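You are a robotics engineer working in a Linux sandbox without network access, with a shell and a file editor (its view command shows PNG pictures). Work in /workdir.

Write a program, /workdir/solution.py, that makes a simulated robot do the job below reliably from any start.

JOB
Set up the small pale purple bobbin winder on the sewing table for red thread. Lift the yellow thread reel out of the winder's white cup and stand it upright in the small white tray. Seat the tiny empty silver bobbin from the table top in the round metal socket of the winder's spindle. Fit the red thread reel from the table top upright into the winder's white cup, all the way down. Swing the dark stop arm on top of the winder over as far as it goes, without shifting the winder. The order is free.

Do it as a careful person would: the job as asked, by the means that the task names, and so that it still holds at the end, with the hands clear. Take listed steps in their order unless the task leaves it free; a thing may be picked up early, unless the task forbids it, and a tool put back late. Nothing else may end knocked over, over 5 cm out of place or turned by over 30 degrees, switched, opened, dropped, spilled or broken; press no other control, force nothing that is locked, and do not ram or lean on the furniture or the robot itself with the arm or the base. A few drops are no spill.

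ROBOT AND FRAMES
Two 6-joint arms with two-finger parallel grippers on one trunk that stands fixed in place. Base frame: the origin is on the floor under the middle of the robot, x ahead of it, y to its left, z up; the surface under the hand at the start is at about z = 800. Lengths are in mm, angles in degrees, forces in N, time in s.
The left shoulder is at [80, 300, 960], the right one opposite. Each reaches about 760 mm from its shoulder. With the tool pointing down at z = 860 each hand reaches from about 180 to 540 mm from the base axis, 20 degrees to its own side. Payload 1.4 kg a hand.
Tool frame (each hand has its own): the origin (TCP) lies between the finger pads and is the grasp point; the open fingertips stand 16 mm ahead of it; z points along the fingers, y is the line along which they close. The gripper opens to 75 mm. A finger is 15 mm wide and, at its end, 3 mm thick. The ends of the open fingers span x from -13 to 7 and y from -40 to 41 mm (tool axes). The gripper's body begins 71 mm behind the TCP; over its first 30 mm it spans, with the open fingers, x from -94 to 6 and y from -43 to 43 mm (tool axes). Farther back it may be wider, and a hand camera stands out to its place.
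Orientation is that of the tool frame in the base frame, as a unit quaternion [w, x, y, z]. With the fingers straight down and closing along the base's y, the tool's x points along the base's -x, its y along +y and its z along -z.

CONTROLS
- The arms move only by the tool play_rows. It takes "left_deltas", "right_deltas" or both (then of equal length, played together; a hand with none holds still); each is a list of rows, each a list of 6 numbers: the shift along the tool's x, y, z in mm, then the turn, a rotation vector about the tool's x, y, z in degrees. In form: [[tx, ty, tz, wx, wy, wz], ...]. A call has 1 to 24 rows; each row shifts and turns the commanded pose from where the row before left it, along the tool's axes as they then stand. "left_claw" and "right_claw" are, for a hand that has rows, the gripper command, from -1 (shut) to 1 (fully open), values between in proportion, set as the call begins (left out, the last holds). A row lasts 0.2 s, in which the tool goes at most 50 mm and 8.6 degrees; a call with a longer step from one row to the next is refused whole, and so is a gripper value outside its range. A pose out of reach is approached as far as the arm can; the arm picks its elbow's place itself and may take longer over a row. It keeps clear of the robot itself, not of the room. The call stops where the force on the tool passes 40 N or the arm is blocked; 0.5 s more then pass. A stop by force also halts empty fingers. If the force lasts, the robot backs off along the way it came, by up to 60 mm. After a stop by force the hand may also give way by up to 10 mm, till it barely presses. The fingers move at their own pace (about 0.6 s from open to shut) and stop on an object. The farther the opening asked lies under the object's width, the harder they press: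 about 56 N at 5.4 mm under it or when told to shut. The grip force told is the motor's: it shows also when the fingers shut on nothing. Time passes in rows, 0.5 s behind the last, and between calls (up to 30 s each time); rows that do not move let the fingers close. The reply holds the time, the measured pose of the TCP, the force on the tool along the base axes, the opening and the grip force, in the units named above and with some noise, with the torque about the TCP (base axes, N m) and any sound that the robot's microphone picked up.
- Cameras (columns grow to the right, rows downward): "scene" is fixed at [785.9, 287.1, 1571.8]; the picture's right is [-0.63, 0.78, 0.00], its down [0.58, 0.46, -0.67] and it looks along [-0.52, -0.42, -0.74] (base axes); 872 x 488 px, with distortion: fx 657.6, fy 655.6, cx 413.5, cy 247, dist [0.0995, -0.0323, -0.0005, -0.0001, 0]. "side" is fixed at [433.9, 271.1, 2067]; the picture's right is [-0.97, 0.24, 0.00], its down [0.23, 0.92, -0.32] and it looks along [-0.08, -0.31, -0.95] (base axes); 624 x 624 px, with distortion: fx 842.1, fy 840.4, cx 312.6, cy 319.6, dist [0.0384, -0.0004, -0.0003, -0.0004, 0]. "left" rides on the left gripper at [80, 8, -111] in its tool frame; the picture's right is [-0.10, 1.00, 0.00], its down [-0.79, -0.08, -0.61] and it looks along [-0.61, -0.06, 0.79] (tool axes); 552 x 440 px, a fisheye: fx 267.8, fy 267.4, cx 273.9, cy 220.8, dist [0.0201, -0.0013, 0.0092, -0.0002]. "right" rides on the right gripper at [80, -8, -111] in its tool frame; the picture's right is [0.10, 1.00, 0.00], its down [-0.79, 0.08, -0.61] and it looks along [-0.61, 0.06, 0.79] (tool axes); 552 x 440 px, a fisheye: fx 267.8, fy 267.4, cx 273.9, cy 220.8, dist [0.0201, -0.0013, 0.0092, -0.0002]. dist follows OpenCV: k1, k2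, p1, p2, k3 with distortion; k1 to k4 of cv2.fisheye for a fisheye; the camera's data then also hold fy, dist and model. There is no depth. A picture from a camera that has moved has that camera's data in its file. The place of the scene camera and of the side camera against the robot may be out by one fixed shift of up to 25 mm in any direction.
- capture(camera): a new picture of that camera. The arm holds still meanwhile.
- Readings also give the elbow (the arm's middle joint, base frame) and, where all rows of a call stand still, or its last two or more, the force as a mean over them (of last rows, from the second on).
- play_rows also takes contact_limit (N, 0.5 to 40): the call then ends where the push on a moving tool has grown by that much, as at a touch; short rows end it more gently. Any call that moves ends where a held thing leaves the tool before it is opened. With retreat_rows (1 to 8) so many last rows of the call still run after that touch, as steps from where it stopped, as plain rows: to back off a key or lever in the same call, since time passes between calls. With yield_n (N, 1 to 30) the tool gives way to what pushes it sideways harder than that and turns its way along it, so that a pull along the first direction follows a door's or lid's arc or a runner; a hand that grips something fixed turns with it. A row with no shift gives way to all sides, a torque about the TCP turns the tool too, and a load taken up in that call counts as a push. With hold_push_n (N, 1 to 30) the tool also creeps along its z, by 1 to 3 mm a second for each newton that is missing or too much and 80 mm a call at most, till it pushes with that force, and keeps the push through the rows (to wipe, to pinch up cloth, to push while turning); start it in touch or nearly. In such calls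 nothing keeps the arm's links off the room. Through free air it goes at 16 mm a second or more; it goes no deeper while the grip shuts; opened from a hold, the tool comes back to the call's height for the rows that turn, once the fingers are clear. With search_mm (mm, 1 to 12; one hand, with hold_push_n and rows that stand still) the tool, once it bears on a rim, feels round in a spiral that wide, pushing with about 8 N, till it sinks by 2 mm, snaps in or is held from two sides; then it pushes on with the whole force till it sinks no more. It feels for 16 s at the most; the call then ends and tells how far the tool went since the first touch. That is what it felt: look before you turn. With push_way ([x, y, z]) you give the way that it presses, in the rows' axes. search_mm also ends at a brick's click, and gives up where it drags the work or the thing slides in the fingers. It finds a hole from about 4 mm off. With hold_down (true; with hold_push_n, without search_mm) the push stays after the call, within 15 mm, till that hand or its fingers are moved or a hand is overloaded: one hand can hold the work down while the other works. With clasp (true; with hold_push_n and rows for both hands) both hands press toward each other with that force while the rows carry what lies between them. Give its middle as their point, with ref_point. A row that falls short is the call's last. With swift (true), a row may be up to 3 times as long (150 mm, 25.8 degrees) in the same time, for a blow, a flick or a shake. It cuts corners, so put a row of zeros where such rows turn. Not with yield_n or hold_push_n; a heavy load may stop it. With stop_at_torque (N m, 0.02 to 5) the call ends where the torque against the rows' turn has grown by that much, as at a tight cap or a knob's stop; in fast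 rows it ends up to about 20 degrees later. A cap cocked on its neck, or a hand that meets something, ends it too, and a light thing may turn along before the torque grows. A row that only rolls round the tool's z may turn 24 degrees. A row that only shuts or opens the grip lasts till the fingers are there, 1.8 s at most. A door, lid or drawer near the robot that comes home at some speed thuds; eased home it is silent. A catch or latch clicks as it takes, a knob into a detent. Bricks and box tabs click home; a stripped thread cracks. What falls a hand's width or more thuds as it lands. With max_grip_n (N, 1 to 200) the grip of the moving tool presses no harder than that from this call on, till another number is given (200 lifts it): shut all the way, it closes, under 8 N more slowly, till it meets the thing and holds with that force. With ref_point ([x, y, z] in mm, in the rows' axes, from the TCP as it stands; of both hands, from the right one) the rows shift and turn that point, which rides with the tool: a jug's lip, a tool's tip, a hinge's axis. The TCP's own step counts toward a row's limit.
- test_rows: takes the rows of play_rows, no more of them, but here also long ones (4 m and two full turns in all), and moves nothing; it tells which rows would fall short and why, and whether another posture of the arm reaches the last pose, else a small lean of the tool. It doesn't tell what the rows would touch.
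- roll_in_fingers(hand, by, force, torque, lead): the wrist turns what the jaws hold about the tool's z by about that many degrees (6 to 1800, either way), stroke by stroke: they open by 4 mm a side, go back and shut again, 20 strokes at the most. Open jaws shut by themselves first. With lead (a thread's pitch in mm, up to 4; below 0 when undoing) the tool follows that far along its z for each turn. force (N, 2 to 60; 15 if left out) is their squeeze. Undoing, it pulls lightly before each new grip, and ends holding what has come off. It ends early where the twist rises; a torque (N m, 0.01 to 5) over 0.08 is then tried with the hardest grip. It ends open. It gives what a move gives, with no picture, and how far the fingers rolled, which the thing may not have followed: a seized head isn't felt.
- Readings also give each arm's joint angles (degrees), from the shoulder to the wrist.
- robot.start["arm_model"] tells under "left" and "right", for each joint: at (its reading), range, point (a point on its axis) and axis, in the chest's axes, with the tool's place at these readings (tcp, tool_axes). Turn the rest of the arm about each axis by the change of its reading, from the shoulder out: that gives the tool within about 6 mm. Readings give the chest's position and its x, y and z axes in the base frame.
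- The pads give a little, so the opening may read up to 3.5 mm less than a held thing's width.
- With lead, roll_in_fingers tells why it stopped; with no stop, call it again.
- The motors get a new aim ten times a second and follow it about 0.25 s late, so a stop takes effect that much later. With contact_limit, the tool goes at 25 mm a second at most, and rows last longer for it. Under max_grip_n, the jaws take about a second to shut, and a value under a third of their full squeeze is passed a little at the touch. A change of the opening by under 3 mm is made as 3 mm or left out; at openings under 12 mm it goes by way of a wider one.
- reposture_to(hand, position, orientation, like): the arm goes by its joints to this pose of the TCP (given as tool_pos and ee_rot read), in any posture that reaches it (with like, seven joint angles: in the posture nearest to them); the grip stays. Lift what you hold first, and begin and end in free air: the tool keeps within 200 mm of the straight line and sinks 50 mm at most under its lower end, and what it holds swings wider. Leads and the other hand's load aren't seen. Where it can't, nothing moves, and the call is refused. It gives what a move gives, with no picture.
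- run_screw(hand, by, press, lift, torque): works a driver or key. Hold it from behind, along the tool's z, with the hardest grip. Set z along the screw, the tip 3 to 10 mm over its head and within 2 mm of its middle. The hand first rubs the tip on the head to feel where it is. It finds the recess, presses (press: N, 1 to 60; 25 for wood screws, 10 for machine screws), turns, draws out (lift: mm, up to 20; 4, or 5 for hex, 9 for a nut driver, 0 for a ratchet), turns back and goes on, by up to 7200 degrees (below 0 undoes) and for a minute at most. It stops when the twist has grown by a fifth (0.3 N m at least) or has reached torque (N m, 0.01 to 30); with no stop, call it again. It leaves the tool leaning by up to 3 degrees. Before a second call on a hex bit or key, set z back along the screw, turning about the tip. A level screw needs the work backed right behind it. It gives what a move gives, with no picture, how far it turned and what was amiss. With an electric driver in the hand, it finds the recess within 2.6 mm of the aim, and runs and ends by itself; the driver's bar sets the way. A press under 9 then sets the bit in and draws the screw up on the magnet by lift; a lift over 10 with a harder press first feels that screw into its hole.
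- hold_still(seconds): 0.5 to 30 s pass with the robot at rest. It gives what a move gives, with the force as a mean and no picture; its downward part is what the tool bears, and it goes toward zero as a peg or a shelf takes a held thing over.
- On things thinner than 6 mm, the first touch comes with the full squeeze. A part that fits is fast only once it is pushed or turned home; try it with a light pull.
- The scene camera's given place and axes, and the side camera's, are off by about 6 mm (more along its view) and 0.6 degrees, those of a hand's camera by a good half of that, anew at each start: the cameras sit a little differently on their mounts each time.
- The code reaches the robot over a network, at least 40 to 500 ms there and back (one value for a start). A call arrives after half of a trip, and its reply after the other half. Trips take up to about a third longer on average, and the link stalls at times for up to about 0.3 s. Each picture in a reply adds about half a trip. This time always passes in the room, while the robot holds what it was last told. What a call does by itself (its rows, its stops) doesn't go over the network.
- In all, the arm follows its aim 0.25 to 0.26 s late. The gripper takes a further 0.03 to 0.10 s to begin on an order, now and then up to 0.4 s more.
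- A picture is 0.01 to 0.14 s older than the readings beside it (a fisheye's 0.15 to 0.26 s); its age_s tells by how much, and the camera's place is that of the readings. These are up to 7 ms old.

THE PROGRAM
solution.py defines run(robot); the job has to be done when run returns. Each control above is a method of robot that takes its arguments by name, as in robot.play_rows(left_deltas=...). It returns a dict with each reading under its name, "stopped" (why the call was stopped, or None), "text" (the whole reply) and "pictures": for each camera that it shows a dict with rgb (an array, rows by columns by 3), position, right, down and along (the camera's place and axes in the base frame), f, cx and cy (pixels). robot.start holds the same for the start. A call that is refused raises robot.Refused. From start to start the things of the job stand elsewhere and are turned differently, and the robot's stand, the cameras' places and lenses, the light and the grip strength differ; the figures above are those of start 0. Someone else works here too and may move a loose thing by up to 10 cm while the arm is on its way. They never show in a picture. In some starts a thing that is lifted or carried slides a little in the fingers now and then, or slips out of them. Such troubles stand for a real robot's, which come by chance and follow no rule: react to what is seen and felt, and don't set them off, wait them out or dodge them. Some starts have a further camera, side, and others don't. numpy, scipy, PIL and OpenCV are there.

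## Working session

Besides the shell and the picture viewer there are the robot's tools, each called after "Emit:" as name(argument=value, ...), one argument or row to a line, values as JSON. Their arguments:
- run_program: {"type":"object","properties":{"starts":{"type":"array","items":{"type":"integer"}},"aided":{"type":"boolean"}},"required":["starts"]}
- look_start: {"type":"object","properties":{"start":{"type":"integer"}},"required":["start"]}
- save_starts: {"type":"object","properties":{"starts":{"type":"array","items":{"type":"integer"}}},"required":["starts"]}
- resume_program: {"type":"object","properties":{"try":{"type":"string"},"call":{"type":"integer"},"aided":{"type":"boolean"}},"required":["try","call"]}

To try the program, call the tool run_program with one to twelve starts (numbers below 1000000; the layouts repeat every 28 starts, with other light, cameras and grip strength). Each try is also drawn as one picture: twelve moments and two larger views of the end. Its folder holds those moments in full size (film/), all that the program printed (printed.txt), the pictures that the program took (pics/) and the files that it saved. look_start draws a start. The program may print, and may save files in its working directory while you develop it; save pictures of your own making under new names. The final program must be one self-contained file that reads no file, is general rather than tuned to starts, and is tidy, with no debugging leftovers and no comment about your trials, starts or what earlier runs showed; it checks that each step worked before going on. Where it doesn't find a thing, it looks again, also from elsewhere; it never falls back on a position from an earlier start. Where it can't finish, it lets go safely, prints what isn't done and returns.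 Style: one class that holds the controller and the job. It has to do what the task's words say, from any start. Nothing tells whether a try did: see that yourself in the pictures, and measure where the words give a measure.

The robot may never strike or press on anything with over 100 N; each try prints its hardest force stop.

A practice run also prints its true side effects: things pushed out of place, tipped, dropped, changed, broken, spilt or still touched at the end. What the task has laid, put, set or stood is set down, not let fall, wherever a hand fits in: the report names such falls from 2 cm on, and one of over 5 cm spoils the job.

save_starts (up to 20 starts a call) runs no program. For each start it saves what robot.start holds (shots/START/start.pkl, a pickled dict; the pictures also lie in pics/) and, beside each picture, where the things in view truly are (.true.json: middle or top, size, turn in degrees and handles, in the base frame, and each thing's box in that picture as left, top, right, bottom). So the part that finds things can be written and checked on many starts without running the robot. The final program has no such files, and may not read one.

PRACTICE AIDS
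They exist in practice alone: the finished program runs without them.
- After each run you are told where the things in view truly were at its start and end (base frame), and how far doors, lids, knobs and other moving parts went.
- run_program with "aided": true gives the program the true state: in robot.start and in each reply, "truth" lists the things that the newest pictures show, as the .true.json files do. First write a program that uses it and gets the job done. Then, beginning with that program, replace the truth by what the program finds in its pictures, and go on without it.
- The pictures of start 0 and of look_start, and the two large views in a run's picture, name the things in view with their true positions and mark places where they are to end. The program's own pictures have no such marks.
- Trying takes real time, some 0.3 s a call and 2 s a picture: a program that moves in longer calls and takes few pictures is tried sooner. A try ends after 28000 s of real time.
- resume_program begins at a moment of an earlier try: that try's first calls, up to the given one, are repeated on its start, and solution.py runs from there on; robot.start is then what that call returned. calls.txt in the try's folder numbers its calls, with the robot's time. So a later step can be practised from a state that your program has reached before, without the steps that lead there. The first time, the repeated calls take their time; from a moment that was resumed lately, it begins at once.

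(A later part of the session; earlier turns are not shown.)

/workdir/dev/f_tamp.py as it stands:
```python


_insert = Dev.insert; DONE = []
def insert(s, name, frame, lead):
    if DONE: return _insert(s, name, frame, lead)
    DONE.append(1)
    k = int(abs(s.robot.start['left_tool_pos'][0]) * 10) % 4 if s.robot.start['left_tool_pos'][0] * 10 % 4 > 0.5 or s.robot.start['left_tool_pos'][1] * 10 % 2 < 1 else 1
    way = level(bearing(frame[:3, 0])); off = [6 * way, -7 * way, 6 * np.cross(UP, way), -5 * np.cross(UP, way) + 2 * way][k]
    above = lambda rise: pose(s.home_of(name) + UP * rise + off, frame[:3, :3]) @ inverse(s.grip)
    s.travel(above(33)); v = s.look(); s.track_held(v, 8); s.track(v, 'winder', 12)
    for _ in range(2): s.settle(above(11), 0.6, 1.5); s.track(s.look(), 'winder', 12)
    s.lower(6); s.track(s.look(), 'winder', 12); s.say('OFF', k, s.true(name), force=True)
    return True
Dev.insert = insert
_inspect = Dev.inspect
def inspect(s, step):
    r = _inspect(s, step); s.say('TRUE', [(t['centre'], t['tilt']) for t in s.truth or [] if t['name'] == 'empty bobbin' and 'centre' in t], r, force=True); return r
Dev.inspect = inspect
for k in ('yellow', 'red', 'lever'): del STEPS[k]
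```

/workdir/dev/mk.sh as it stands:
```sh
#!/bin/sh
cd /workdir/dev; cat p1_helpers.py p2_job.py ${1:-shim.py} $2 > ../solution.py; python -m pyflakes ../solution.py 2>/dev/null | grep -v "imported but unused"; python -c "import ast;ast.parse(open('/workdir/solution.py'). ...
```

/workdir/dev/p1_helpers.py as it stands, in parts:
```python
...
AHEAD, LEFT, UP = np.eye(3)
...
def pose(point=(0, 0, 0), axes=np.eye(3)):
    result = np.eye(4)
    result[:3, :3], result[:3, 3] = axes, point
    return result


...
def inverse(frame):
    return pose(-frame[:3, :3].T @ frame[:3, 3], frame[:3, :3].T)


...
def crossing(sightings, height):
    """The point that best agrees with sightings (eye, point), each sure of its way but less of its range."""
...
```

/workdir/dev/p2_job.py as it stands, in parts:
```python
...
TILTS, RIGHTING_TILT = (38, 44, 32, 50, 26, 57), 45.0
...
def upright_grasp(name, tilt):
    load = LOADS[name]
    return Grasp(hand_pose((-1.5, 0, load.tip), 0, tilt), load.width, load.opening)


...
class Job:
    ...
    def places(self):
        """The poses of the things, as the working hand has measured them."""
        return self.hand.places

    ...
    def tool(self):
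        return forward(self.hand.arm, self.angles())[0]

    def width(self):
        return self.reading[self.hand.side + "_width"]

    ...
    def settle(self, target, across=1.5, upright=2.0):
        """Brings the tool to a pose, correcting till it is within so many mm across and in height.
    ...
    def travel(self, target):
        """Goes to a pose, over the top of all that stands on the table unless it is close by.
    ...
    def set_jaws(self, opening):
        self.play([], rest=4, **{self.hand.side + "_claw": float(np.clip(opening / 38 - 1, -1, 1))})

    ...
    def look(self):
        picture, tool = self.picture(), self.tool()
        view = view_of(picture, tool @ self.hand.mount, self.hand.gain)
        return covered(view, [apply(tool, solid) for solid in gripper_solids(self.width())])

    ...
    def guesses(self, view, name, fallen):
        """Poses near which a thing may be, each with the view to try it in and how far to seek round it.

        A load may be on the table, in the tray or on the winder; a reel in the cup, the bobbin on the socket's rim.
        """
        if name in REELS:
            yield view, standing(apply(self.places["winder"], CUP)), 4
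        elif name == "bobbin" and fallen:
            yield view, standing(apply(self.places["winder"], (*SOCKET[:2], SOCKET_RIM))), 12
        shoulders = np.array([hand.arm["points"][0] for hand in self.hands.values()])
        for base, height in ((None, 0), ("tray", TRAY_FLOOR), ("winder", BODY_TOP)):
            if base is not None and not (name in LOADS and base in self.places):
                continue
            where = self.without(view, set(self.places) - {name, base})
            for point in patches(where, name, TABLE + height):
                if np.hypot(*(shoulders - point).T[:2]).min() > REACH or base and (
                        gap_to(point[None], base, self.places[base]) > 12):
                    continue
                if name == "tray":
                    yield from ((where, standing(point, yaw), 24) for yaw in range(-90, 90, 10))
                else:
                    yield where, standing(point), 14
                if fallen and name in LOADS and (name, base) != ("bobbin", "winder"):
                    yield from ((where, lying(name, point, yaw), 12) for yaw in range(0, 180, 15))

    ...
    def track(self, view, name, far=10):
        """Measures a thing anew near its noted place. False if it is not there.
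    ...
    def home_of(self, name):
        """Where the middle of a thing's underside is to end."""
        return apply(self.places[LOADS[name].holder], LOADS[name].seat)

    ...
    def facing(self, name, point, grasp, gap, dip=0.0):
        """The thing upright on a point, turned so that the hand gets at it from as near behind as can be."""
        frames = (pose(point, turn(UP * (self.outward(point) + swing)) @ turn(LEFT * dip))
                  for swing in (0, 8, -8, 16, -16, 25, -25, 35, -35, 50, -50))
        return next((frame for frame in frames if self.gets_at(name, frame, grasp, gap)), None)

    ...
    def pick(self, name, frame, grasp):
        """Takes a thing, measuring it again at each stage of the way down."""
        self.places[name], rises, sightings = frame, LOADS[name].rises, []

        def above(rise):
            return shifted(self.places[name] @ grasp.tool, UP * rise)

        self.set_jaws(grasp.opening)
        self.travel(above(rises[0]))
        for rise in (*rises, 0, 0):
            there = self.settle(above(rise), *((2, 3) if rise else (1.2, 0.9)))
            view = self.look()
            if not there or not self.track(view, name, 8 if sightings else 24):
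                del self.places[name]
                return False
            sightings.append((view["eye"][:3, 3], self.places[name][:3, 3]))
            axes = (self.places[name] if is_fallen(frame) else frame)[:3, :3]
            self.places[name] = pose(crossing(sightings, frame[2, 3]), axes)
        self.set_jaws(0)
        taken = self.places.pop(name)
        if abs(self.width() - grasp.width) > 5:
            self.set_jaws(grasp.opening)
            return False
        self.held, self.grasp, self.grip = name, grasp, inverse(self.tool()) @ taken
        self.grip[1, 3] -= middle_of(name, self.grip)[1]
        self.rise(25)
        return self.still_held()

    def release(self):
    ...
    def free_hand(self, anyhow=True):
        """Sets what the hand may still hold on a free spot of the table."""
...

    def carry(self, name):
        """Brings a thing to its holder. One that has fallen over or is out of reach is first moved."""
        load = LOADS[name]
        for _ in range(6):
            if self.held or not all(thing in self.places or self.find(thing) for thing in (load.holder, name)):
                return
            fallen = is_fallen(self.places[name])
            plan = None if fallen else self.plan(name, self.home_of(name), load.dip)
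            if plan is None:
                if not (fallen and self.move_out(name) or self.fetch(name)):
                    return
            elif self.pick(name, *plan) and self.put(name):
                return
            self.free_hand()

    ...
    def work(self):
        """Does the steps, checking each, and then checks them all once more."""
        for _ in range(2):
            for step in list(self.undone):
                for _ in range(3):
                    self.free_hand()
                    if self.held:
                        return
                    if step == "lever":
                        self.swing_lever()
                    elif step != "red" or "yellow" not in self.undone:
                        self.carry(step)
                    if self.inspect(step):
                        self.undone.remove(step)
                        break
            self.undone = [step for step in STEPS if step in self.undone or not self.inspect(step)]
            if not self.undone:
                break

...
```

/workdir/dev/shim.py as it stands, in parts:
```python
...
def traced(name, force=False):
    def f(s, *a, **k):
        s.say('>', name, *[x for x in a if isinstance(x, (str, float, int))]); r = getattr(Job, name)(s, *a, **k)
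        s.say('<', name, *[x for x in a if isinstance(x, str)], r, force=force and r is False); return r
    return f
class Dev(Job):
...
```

Emit:
run_program(
  starts=[0,2,5,6,9],
  aided=true,
)

```text
start 0: the program ran to its end; ended at 311 s after 234 calls; force stops 0; side effects: none; picture: runs/027_start0/film.png
truly, at the start (base frame, mm): thread reel middle [590.0, -35.0, 883.0], turned 90.0 degrees; bobbin tray top [420.0, -110.0, 803.0], turned 90.0 degrees; empty bobbin middle [409.0, 121.0, 806.0], turned 16.0 degrees; winder spindle top [590.0, -110.0, 858.0], turned -90.0 degrees; thread reel middle [495.0, -304.0, 828.0], turned -20.0 degrees; winder reel cup top [590.0, -35.0, 855.0], turned -90.0 degrees; bobbin winder stop arm middle [580.0, -153.0, 867.0], turned to 0.0 degrees (shut 0.0, open 25.0); sewing machine power switch middle [535.0, 190.0, 832.0], turned to -0.0 degrees (shut 0.0, open 24.0); wound bobbin middle [575.0, 350.0, 866.0], turned 90.0 degrees; bobbin winder power switch middle [520.0, -145.0, 829.0], turned to -0.0 degrees (shut 0.0, open 24.0); bobbin tray middle [420.0, -110.0, 807.0], turned 90.0 degrees; sewing machine stitch dial middle [590.0, 210.0, 940.0], turned to -60.0 degrees (shut -60.0, open 60.0); sewing machine middle [642.0, 378.0, 953.0], turned -90.0 degrees; sewing machine speed dial middle [590.0, 205.0, 1040.0], turned to -60.0 degrees (shut -60.0, open 60.0); bobbin winder spindle middle [590.0, -110.0, 858.0], turned to -0.0 degrees (shut 0.0, open 360.0); bobbin winder middle [580.0, -90.0, 834.0], turned -90.0 degrees
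truly, at the end (base frame, mm): thread reel middle [590.0, -35.0, 883.0], turned 90.0 degrees; bobbin tray top [420.0, -110.0, 803.0], turned 90.0 degrees; empty bobbin middle [589.0, -110.0, 864.0], turned -33.0 degrees; winder spindle top [590.0, -110.0, 858.0], turned -91.0 degrees; thread reel middle [495.0, -304.0, 828.0], turned -20.0 degrees; winder reel cup top [590.0, -35.0, 855.0], turned -90.0 degrees; bobbin winder stop arm middle [580.0, -153.0, 867.0], turned to 0.0 degrees (shut 0.0, open 25.0); bobbin tray middle [420.0, -110.0, 807.0], turned 90.0 degrees; bobbin winder power switch middle [520.0, -145.0, 829.0], turned to -0.0 degrees (shut 0.0, open 24.0); sewing machine start key middle [598.0, 480.0, 975.0], slid to -0.0 (shut 0.0, open 3.0); wound bobbin middle [575.0, 350.0, 866.0], turned 90.0 degrees; bobbin winder spindle middle [590.0, -110.0, 858.0], turned to -0.6 degrees (shut 0.0, open 360.0); bobbin winder middle [580.0, -90.0, 834.0], turned -90.0 degrees; sewing machine needle bar middle [638.0, 480.0, 917.0], slid to -0.0 (shut 0.0, open 18.0); sewing machine power switch middle [535.0, 190.0, 832.0], turned to -0.0 degrees (shut 0.0, open 24.0); sewing machine stitch dial middle [590.0, 210.0, 940.0], turned to -60.0 degrees (shut -60.0, open 60.0)
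truly, parts that move: bobbin winder stop arm turns from 0 (shut) to 25 (open) degrees: 0 at the start, 0 to 0 on the way, 0 at the end; sewing machine power switch turns from 0 (shut) to 24 (open) degrees: -0 at the start, -0 to -0 on the way, -0 at the end; bobbin winder power switch turns from 0 (shut) to 24 (open) degrees: -0 at the start, -0 to -0 on the way, -0 at the end; sewing machine stitch dial turns from -60 (shut) to 60 (open) degrees: -60 at the start, -60 to -60 on the way, -60 at the end; sewing machine speed dial turns from -60 (shut) to 60 (open) degrees: -60 at the start, -60 to -60 on the way, -60 at the end; bobbin winder spindle turns from 0 (shut) to 360 (open) degrees: -0 at the start, -0.6 to 0.5 on the way, -0.6 at the end; sewing machine start key slides from 0 (shut) to 3 (open) mm: -0 at the start, -0 to -0 on the way, -0 at the end; sewing machine needle bar slides from 0 (shut) to 18 (open) mm: -0 at the start, -0 to -0 on the way, -0 at the end
[57 v14 t69] OFF 1 me [-7.9 -3.   5.3] true [-8. -3.  5.] tilt 10
[63 v15 t76] < inspect bobbin False
[63 v15 t76] TRUE [([581.0, -113.0, 870.0], 0)] False
[85 v21 t99] < pick bobbin False
[107 v28 t127] < pick bobbin False
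[142 v40 t179] < pick bobbin False
[180 v52 t235] < pick bobbin False
[227 v68 t300] < find bobbin False
[230 v69 t305] TRUE [([589.0, -110.0, 864.0], 0)] True
[233 v70 t307] TRUE [([589.0, -110.0, 864.0], 0)] True

start 2: the program ran to its end; ended at 109 s after 82 calls; force stops 0; side effects: none; picture: runs/027_start2/film.png
truly, at the start (base frame, mm): thread reel middle [590.0, -35.0, 883.0], turned 90.0 degrees; bobbin tray top [420.0, -110.0, 803.0], turned 90.0 degrees; empty bobbin middle [341.0, -16.0, 806.0], turned -133.0 degrees; winder spindle top [590.0, -110.0, 858.0], turned -90.0 degrees; thread reel middle [397.0, -291.0, 828.0], turned -133.0 degrees; winder reel cup top [590.0, -35.0, 855.0], turned -90.0 degrees; bobbin winder stop arm middle [580.0, -153.0, 867.0], turned to 0.0 degrees (shut 0.0, open 25.0); sewing machine power switch middle [535.0, 190.0, 832.0], turned to -0.0 degrees (shut 0.0, open 24.0); wound bobbin middle [575.0, 350.0, 866.0], turned 90.0 degrees; bobbin winder power switch middle [520.0, -145.0, 829.0], turned to -0.0 degrees (shut 0.0, open 24.0); bobbin tray middle [420.0, -110.0, 807.0], turned 90.0 degrees; sewing machine stitch dial middle [590.0, 210.0, 940.0], turned to -60.0 degrees (shut -60.0, open 60.0); sewing machine middle [642.0, 378.0, 953.0], turned -90.0 degrees; sewing machine speed dial middle [590.0, 205.0, 1040.0], turned to -60.0 degrees (shut -60.0, open 60.0); bobbin winder spindle middle [590.0, -110.0, 858.0], turned to -0.0 degrees (shut 0.0, open 360.0); bobbin winder middle [580.0, -90.0, 834.0], turned -90.0 degrees
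truly, at the end (base frame, mm): thread reel middle [590.0, -35.0, 883.0], turned 90.0 degrees; bobbin tray top [420.0, -110.0, 803.0], turned 90.0 degrees; empty bobbin middle [589.0, -110.0, 864.0], turned -162.0 degrees; winder spindle top [590.0, -110.0, 858.0], turned -93.0 degrees; thread reel middle [397.0, -291.0, 828.0], turned -133.0 degrees; winder reel cup top [590.0, -35.0, 855.0], turned -90.0 degrees; bobbin winder stop arm middle [580.0, -153.0, 867.0], turned to 0.0 degrees (shut 0.0, open 25.0); bobbin tray middle [420.0, -110.0, 807.0], turned 90.0 degrees; bobbin winder power switch middle [520.0, -145.0, 829.0], turned to -0.0 degrees (shut 0.0, open 24.0); sewing machine start key middle [598.0, 480.0, 975.0], slid to -0.0 (shut 0.0, open 3.0); wound bobbin middle [575.0, 350.0, 866.0], turned 90.0 degrees; bobbin winder spindle middle [590.0, -110.0, 858.0], turned to -2.6 degrees (shut 0.0, open 360.0); sewing machine needle bar middle [638.0, 480.0, 917.0], slid to -0.0 (shut 0.0, open 18.0); bobbin winder middle [580.0, -90.0, 834.0], turned -90.0 degrees; sewing machine middle [642.0, 378.0, 953.0], turned -90.0 degrees; sewing machine power switch middle [535.0, 190.0, 832.0], turned to -0.0 degrees (shut 0.0, open 24.0)
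truly, parts that move: bobbin winder stop arm turns from 0 (shut) to 25 (open) degrees: 0 at the start, 0 to 0 on the way, 0 at the end; sewing machine power switch turns from 0 (shut) to 24 (open) degrees: -0 at the start, -0 to -0 on the way, -0 at the end; bobbin winder power switch turns from 0 (shut) to 24 (open) degrees: -0 at the start, -0 to -0 on the way, -0 at the end; sewing machine stitch dial turns from -60 (shut) to 60 (open) degrees: -60 at the start, -60 to -60 on the way, -60 at the end; sewing machine speed dial turns from -60 (shut) to 60 (open) degrees: -60 at the start, -60 to -60 on the way, -60 at the end; bobbin winder spindle turns from 0 (shut) to 360 (open) degrees: -0 at the start, -2.6 to 0.2 on the way, -2.6 at the end; sewing machine start key slides from 0 (shut) to 3 (open) mm: -0 at the start, -0 to -0 on the way, -0 at the end; sewing machine needle bar slides from 0 (shut) to 18 (open) mm: -0 at the start, -0 to -0 on the way, -0 at the end
[73 v14 t95] OFF 2 me [-2.3  4.7  6.5] true [-3.  5.  6.] tilt 10
[78 v15 t102] TRUE [([589.0, -110.0, 864.0], 0)] True
[81 v16 t104] TRUE [([589.0, -110.0, 864.0], 0)] True

start 5: the program ran to its end; ended at 1059 s after 644 calls; force stops 0; side effects: none; picture: runs/027_start5/film.png
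truly, at the start (base frame, mm): thread reel middle [540.0, -35.0, 883.0], turned 90.0 degrees; bobbin tray top [370.0, -110.0, 803.0], turned 90.0 degrees; empty bobbin middle [440.0, -57.0, 806.0], turned -75.0 degrees; winder spindle top [540.0, -110.0, 858.0], turned -90.0 degrees; thread reel middle [392.0, -244.0, 828.0], turned -64.0 degrees; winder reel cup top [540.0, -35.0, 855.0], turned -90.0 degrees; bobbin winder stop arm middle [530.0, -153.0, 867.0], turned to 0.0 degrees (shut 0.0, open 25.0); wound bobbin middle [525.0, 350.0, 866.0], turned 90.0 degrees; sewing machine power switch middle [485.0, 190.0, 832.0], turned to -0.0 degrees (shut 0.0, open 24.0); sewing machine stitch dial middle [540.0, 210.0, 940.0], turned to -60.0 degrees (shut -60.0, open 60.0); bobbin winder power switch middle [470.0, -145.0, 829.0], turned to -0.0 degrees (shut 0.0, open 24.0); bobbin tray middle [370.0, -110.0, 807.0], turned 90.0 degrees; sewing machine middle [592.0, 378.0, 953.0], turned -90.0 degrees; sewing machine speed dial middle [540.0, 205.0, 1040.0], turned to -60.0 degrees (shut -60.0, open 60.0); bobbin winder spindle middle [540.0, -110.0, 858.0], turned to -0.0 degrees (shut 0.0, open 360.0); sewing machine start key middle [548.0, 480.0, 975.0], slid to -0.0 (shut 0.0, open 3.0)
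truly, at the end (base frame, mm): thread reel middle [540.0, -35.0, 883.0], turned 90.0 degrees; bobbin tray top [370.0, -110.0, 803.0], turned 90.0 degrees; empty bobbin middle [539.0, -110.0, 869.0], turned -80.0 degrees; winder spindle top [540.0, -110.0, 858.0], turned -90.0 degrees; thread reel middle [392.0, -244.0, 828.0], turned -64.0 degrees; winder reel cup top [540.0, -35.0, 855.0], turned -90.0 degrees; bobbin winder stop arm middle [530.0, -153.0, 867.0], turned to 0.0 degrees (shut 0.0, open 25.0); bobbin winder power switch middle [470.0, -145.0, 829.0], turned to -0.0 degrees (shut 0.0, open 24.0); bobbin tray middle [370.0, -110.0, 807.0], turned 90.0 degrees; sewing machine start key middle [548.0, 480.0, 975.0], slid to -0.0 (shut 0.0, open 3.0); wound bobbin middle [525.0, 350.0, 866.0], turned 90.0 degrees; bobbin winder spindle middle [540.0, -110.0, 858.0], turned to -0.0 degrees (shut 0.0, open 360.0); bobbin winder middle [530.0, -90.0, 834.0], turned -90.0 degrees; sewing machine needle bar middle [588.0, 480.0, 917.0], slid to -0.0 (shut 0.0, open 18.0); sewing machine middle [592.0, 378.0, 953.0], turned -90.0 degrees; sewing machine stitch dial middle [540.0, 210.0, 940.0], turned to -60.0 degrees (shut -60.0, open 60.0)
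truly, parts that move: bobbin winder stop arm turns from 0 (shut) to 25 (open) degrees: 0 at the start, 0 to 0 on the way, 0 at the end; sewing machine power switch turns from 0 (shut) to 24 (open) degrees: -0 at the start, -0 to -0 on the way, -0 at the end; sewing machine stitch dial turns from -60 (shut) to 60 (open) degrees: -60 at the start, -60 to -60 on the way, -60 at the end; bobbin winder power switch turns from 0 (shut) to 24 (open) degrees: -0 at the start, -0 to -0 on the way, -0 at the end; sewing machine speed dial turns from -60 (shut) to 60 (open) degrees: -60 at the start, -60 to -60 on the way, -60 at the end; bobbin winder spindle turns from 0 (shut) to 360 (open) degrees: -0 at the start, -0 to -0 on the way, -0 at the end; sewing machine start key slides from 0 (shut) to 3 (open) mm: -0 at the start, -0 to -0 on the way, -0 at the end; sewing machine needle bar slides from 0 (shut) to 18 (open) mm: -0 at the start, -0 to -0 on the way, -0 at the end
[22 v6 t36] < pick bobbin False
[61 v17 t86] OFF 1 me [-5.8 -1.6  9.2] true [-5. -1.  8.] tilt 11
[67 v18 t95] < inspect bobbin False
[67 v18 t95] TRUE [([539.0, -110.0, 869.0], 30)] False
[85 v24 t124] < pick bobbin False
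[129 v39 t198] < find bobbin False
[132 v40 t202] < inspect bobbin False
[132 v40 t202] TRUE [([539.0, -110.0, 869.0], 30)] False
[154 v47 t236] < pick bobbin False
[175 v54 t272] < pick bobbin False
[203 v63 t316] < pick bobbin False
[225 v70 t352] < pick bobbin False
[251 v78 t394] < pick bobbin False
[301 v94 t481] < pick bobbin False
[306 v95 t493] < inspect bobbin False
[306 v95 t493] TRUE [([539.0, -110.0, 869.0], 30)] False
[327 v102 t527] < pick bobbin False
[352 v110 t568] < pick bobbin False
[372 v116 t603] < pick bobbin False
[393 v123 t638] < pick bobbin False
[418 v131 t680] < pick bobbin False
[443 v139 t722] < pick bobbin False
[446 v140 t729] < inspect bobbin False
[446 v140 t729] TRUE [([539.0, -110.0, 869.0], 30)] False
[464 v146 t757] < pick bobbin False
[500 v158 t817] < find bobbin False
[503 v159 t821] < inspect bobbin False
[503 v159 t821] TRUE [([539.0, -110.0, 869.0], 30)] False
[522 v165 t850] < pick bobbin False
[547 v173 t892] < pick bobbin False
[571 v181 t933] < pick bobbin False
[594 v188 t971] < pick bobbin False
[616 v195 t1007] < pick bobbin False
[640 v203 t1048] < pick bobbin False
[643 v204 t1054] < inspect bobbin False
[643 v204 t1054] TRUE [([539.0, -110.0, 869.0], 30)] False
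Not done: the empty bobbin is not seated in the spindle's socket

start 6: the program ran to its end; ended at 367 s after 271 calls; force stops 0; side effects: none; picture: runs/027_start6/film.png
truly, at the start (base frame, mm): thread reel middle [590.0, -35.0, 883.0], turned 90.0 degrees; bobbin tray top [420.0, -110.0, 803.0], turned 90.0 degrees; empty bobbin middle [430.0, 131.0, 806.0], turned 5.0 degrees; winder spindle top [590.0, -110.0, 858.0], turned -90.0 degrees; thread reel middle [460.0, -359.0, 828.0], turned 111.0 degrees; winder reel cup top [590.0, -35.0, 855.0], turned -90.0 degrees; bobbin winder stop arm middle [580.0, -153.0, 867.0], turned to 0.0 degrees (shut 0.0, open 25.0); sewing machine power switch middle [535.0, 190.0, 832.0], turned to -0.0 degrees (shut 0.0, open 24.0); wound bobbin middle [575.0, 350.0, 866.0], turned 90.0 degrees; bobbin winder power switch middle [520.0, -145.0, 829.0], turned to -0.0 degrees (shut 0.0, open 24.0); bobbin tray middle [420.0, -110.0, 807.0], turned 90.0 degrees; sewing machine stitch dial middle [590.0, 210.0, 940.0], turned to -60.0 degrees (shut -60.0, open 60.0); sewing machine middle [642.0, 378.0, 953.0], turned -90.0 degrees; sewing machine speed dial middle [590.0, 205.0, 1040.0], turned to -60.0 degrees (shut -60.0, open 60.0); bobbin winder spindle middle [590.0, -110.0, 858.0], turned to -0.0 degrees (shut 0.0, open 360.0); sewing machine start key middle [598.0, 480.0, 975.0], slid to -0.0 (shut 0.0, open 3.0)
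truly, at the end (base frame, mm): thread reel middle [590.0, -35.0, 883.0], turned 90.0 degrees; bobbin tray top [420.0, -110.0, 803.0], turned 90.0 degrees; empty bobbin middle [591.0, -110.0, 869.0], turned -13.0 degrees; winder spindle top [590.0, -110.0, 858.0], turned -86.0 degrees; thread reel middle [460.0, -359.0, 828.0], turned 111.0 degrees; winder reel cup top [590.0, -35.0, 855.0], turned -90.0 degrees; bobbin winder stop arm middle [580.0, -153.0, 867.0], turned to 0.0 degrees (shut 0.0, open 25.0); bobbin tray middle [420.0, -110.0, 807.0], turned 90.0 degrees; bobbin winder power switch middle [520.0, -145.0, 829.0], turned to -0.0 degrees (shut 0.0, open 24.0); sewing machine start key middle [598.0, 480.0, 975.0], slid to -0.0 (shut 0.0, open 3.0); wound bobbin middle [575.0, 350.0, 866.0], turned 90.0 degrees; bobbin winder spindle middle [590.0, -110.0, 858.0], turned to 3.9 degrees (shut 0.0, open 360.0); bobbin winder middle [580.0, -90.0, 834.0], turned -90.0 degrees; sewing machine needle bar middle [638.0, 480.0, 917.0], slid to -0.0 (shut 0.0, open 18.0); sewing machine power switch middle [535.0, 190.0, 832.0], turned to -0.0 degrees (shut 0.0, open 24.0); sewing machine stitch dial middle [590.0, 210.0, 940.0], turned to -60.0 degrees (shut -60.0, open 60.0)
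truly, parts that move: bobbin winder stop arm turns from 0 (shut) to 25 (open) degrees: 0 at the start, 0 to 0 on the way, 0 at the end; sewing machine power switch turns from 0 (shut) to 24 (open) degrees: -0 at the start, -0 to -0 on the way, -0 at the end; bobbin winder power switch turns from 0 (shut) to 24 (open) degrees: -0 at the start, -0 to -0 on the way, -0 at the end; sewing machine stitch dial turns from -60 (shut) to 60 (open) degrees: -60 at the start, -60 to -60 on the way, -60 at the end; sewing machine speed dial turns from -60 (shut) to 60 (open) degrees: -60 at the start, -60 to -60 on the way, -60 at the end; bobbin winder spindle turns from 0 (shut) to 360 (open) degrees: -0 at the start, -0 to 3.9 on the way, 3.9 at the end; sewing machine start key slides from 0 (shut) to 3 (open) mm: -0 at the start, -0 to -0 on the way, -0 at the end; sewing machine needle bar slides from 0 (shut) to 18 (open) mm: -0 at the start, -0 to -0 on the way, -0 at the end
[60 v14 t74] OFF 3 me [ 4.4 -3.5  5.9] true [ 4. -3.  6.] tilt 7
[65 v15 t80] < inspect bobbin False
[65 v15 t80] TRUE [([591.0, -110.0, 869.0], 36)] False
[106 v29 t135] < find bobbin False
[109 v30 t140] < inspect bobbin False
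[109 v30 t140] TRUE [([591.0, -110.0, 869.0], 36)] False
[144 v42 t188] < find bobbin False
[147 v43 t193] < inspect bobbin False
[147 v43 t193] TRUE [([591.0, -110.0, 869.0], 36)] False
[188 v57 t250] < find bobbin False
[191 v58 t254] < inspect bobbin False
[191 v58 t254] TRUE [([591.0, -110.0, 869.0], 36)] False
[226 v70 t301] < find bobbin False
[229 v71 t306] < inspect bobbin False
[229 v71 t306] TRUE [([591.0, -110.0, 869.0], 36)] False
[267 v84 t357] < find bobbin False
[270 v85 t363] < inspect bobbin False
[270 v85 t363] TRUE [([591.0, -110.0, 869.0], 36)] False
Not done: the empty bobbin is not seated in the spindle's socket

start 9: the program ran to its end; ended at 272 s after 234 calls; force stops 0; side effects: none; picture: runs/027_start9/film.png
truly, at the start (base frame, mm): thread reel middle [540.0, -35.0, 883.0], turned 90.0 degrees; bobbin tray top [370.0, -110.0, 803.0], turned 90.0 degrees; empty bobbin middle [331.0, 42.0, 806.0], turned 134.0 degrees; winder spindle top [540.0, -110.0, 858.0], turned -90.0 degrees; thread reel middle [517.0, -262.0, 828.0], turned -141.0 degrees; winder reel cup top [540.0, -35.0, 855.0], turned -90.0 degrees; bobbin winder stop arm middle [530.0, -153.0, 867.0], turned to 0.0 degrees (shut 0.0, open 25.0); wound bobbin middle [525.0, 350.0, 866.0], turned 90.0 degrees; sewing machine power switch middle [485.0, 190.0, 832.0], turned to -0.0 degrees (shut 0.0, open 24.0); sewing machine stitch dial middle [540.0, 210.0, 940.0], turned to -60.0 degrees (shut -60.0, open 60.0); bobbin winder power switch middle [470.0, -145.0, 829.0], turned to -0.0 degrees (shut 0.0, open 24.0); sewing machine middle [592.0, 378.0, 953.0], turned -90.0 degrees; bobbin tray middle [370.0, -110.0, 807.0], turned 90.0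 degrees; sewing machine speed dial middle [540.0, 205.0, 1040.0], turned to -60.0 degrees (shut -60.0, open 60.0); bobbin winder spindle middle [540.0, -110.0, 858.0], turned to -0.0 degrees (shut 0.0, open 360.0); sewing machine start key middle [548.0, 480.0, 975.0], slid to -0.0 (shut 0.0, open 3.0)
truly, at the end (base frame, mm): thread reel middle [540.0, -35.0, 883.0], turned 90.0 degrees; bobbin tray top [370.0, -110.0, 803.0], turned 90.0 degrees; empty bobbin middle [541.0, -110.0, 864.0], turned -12.0 degrees; winder spindle top [540.0, -110.0, 858.0], turned 177.0 degrees; thread reel middle [517.0, -262.0, 828.0], turned -141.0 degrees; winder reel cup top [540.0, -35.0, 855.0], turned -90.0 degrees; bobbin winder stop arm middle [530.0, -153.0, 867.0], turned to 0.0 degrees (shut 0.0, open 25.0); bobbin winder power switch middle [470.0, -145.0, 829.0], turned to -0.0 degrees (shut 0.0, open 24.0); bobbin tray middle [370.0, -110.0, 807.0], turned 90.0 degrees; sewing machine start key middle [548.0, 480.0, 975.0], slid to -0.0 (shut 0.0, open 3.0); wound bobbin middle [525.0, 350.0, 866.0], turned 90.0 degrees; bobbin winder spindle middle [540.0, -110.0, 858.0], turned to -93.1 degrees (shut 0.0, open 360.0); sewing machine needle bar middle [588.0, 480.0, 917.0], slid to -0.0 (shut 0.0, open 18.0); bobbin winder middle [530.0, -90.0, 834.0], turned -90.0 degrees; sewing machine middle [592.0, 378.0, 953.0], turned -90.0 degrees; sewing machine stitch dial middle [540.0, 210.0, 940.0], turned to -60.0 degrees (shut -60.0, open 60.0)
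truly, parts that move: bobbin winder stop arm turns from 0 (shut) to 25 (open) degrees: 0 at the start, 0 to 0 on the way, 0 at the end; sewing machine power switch turns from 0 (shut) to 24 (open) degrees: -0 at the start, -0 to -0 on the way, -0 at the end; sewing machine stitch dial turns from -60 (shut) to 60 (open) degrees: -60 at the start, -60 to -60 on the way, -60 at the end; bobbin winder power switch turns from 0 (shut) to 24 (open) degrees: -0 at the start, -0 to -0 on the way, -0 at the end; sewing machine speed dial turns from -60 (shut) to 60 (open) degrees: -60 at the start, -60 to -60 on the way, -60 at the end; bobbin winder spindle turns from 0 (shut) to 360 (open) degrees: -0 at the start, -106.4 to 0.2 on the way, -93.1 at the end; sewing machine start key slides from 0 (shut) to 3 (open) mm: -0 at the start, -0 to -0 on the way, -0 at the end; sewing machine needle bar slides from 0 (shut) to 18 (open) mm: -0 at the start, -0 to -0 on the way, -0 at the end
[48 v14 t56] OFF 1 me [-7.4 -3.4  5.5] true [-8. -4.  6.] tilt 9
[54 v15 t63] < inspect bobbin False
[54 v15 t63] TRUE [([531.0, -114.0, 870.0], 0)] False
[79 v21 t87] < pick bobbin False
[101 v28 t116] < pick bobbin False
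[130 v37 t152] < pick bobbin False
[152 v44 t178] < pick bobbin False
[230 v65 t266] TRUE [([541.0, -110.0, 864.0], 0)] True
[233 v66 t268] TRUE [([541.0, -110.0, 864.0], 0)] True
```

```bash
cd /workdir/dev; python - <<'E'
s=open('p2_job.py').read()
def cut(a,b,new=''):
    global s
    i=s.index(a); j=s.index(b,i); s=s[:i]+new+s[j:]
s=s.replace('''        A load may be on the table, in the tray or on the winder; a reel in the cup, the bobbin on the socket's rim.
''','''        A load may be on the table, in the tray or on the winder, and a reel in the cup.
''')
cut('''        elif name == "bobbin" and fallen:''','        shoulders = ')
s=s.replace('''            self.places[name] = pose(crossing(sightings, frame[2, 3]), axes)
        self.set_jaws(0)
        taken = self.places.pop(name)
        if abs(self.width() - grasp.width) > 5:
            self.set_jaws(grasp.opening)
            return False
        self.held, self.grasp, self.grip = name, grasp, inverse(self.tool()) @ taken
''','''            self.places[name] = pose(crossing(sightings, frame[2, 3]), axes)
        return self.seize(name, self.places.pop(name), grasp)

    def seize(self, name, frame, grasp):
        """Shuts the jaws on a thing at this pose and lifts it. False if it does not come along."""
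        self.set_jaws(0)
        if abs(self.width() - grasp.width) > 5:
            self.set_jaws(grasp.opening)
            return False
        self.held, self.grasp, self.grip = name, grasp, inverse(self.tool()) @ frame
''')
s=s.replace('''    def carry(self, name):
''','''    def clear_socket(self):
        """Takes out a bobbin that may be cocked in the socket or lie on its rim, and sets it on the table."""
        grasp = upright_grasp("bobbin", TILTS[0])
        self.set_jaws(grasp.opening)
        for rise in (30, 0):
            frame = self.facing("bobbin", self.home_of("bobbin") + UP * (4 + rise), grasp, 2)
            if frame is None or not (self.travel(frame @ grasp.tool) and self.track(self.look(), "winder", 12)):
                return
        if self.settle(frame @ grasp.tool):
            self.seize("bobbin", frame, grasp)
        self.free_hand()

    def carry(self, name):
''')
s=s.replace('''                        self.undone.remove(step)
                        break
''','''                        self.undone.remove(step)
                        break
                    if step == "bobbin" and not self.held:
                        self.clear_socket()
''')
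open('p2_job.py','w').write(s)
t=open('f_tamp.py').read()+"Dev.clear_socket = traced('clear_socket'); Dev.seize = traced('seize', True)\n"; open('f_tamp.py','w').write(t)
E
./mk.sh shim.py f_tamp.py; sed -n '/def work/,/def run/p' p2_job.py
```

```text
    def work(self):
        """Does the steps, checking each, and then checks them all once more."""
        for _ in range(2):
            for step in list(self.undone):
                for _ in range(3):
                    self.free_hand()
                    if self.held:
                        return
                    if step == "lever":
                        self.swing_lever()
                    elif step != "red" or "yellow" not in self.undone:
                        self.carry(step)
                    if self.inspect(step):
                        self.undone.remove(step)
                        break
                    if step == "bobbin" and not self.held:
                        self.clear_socket()
            self.undone = [step for step in STEPS if step in self.undone or not self.inspect(step)]
            if not self.undone:
                break

    def run(self):
```

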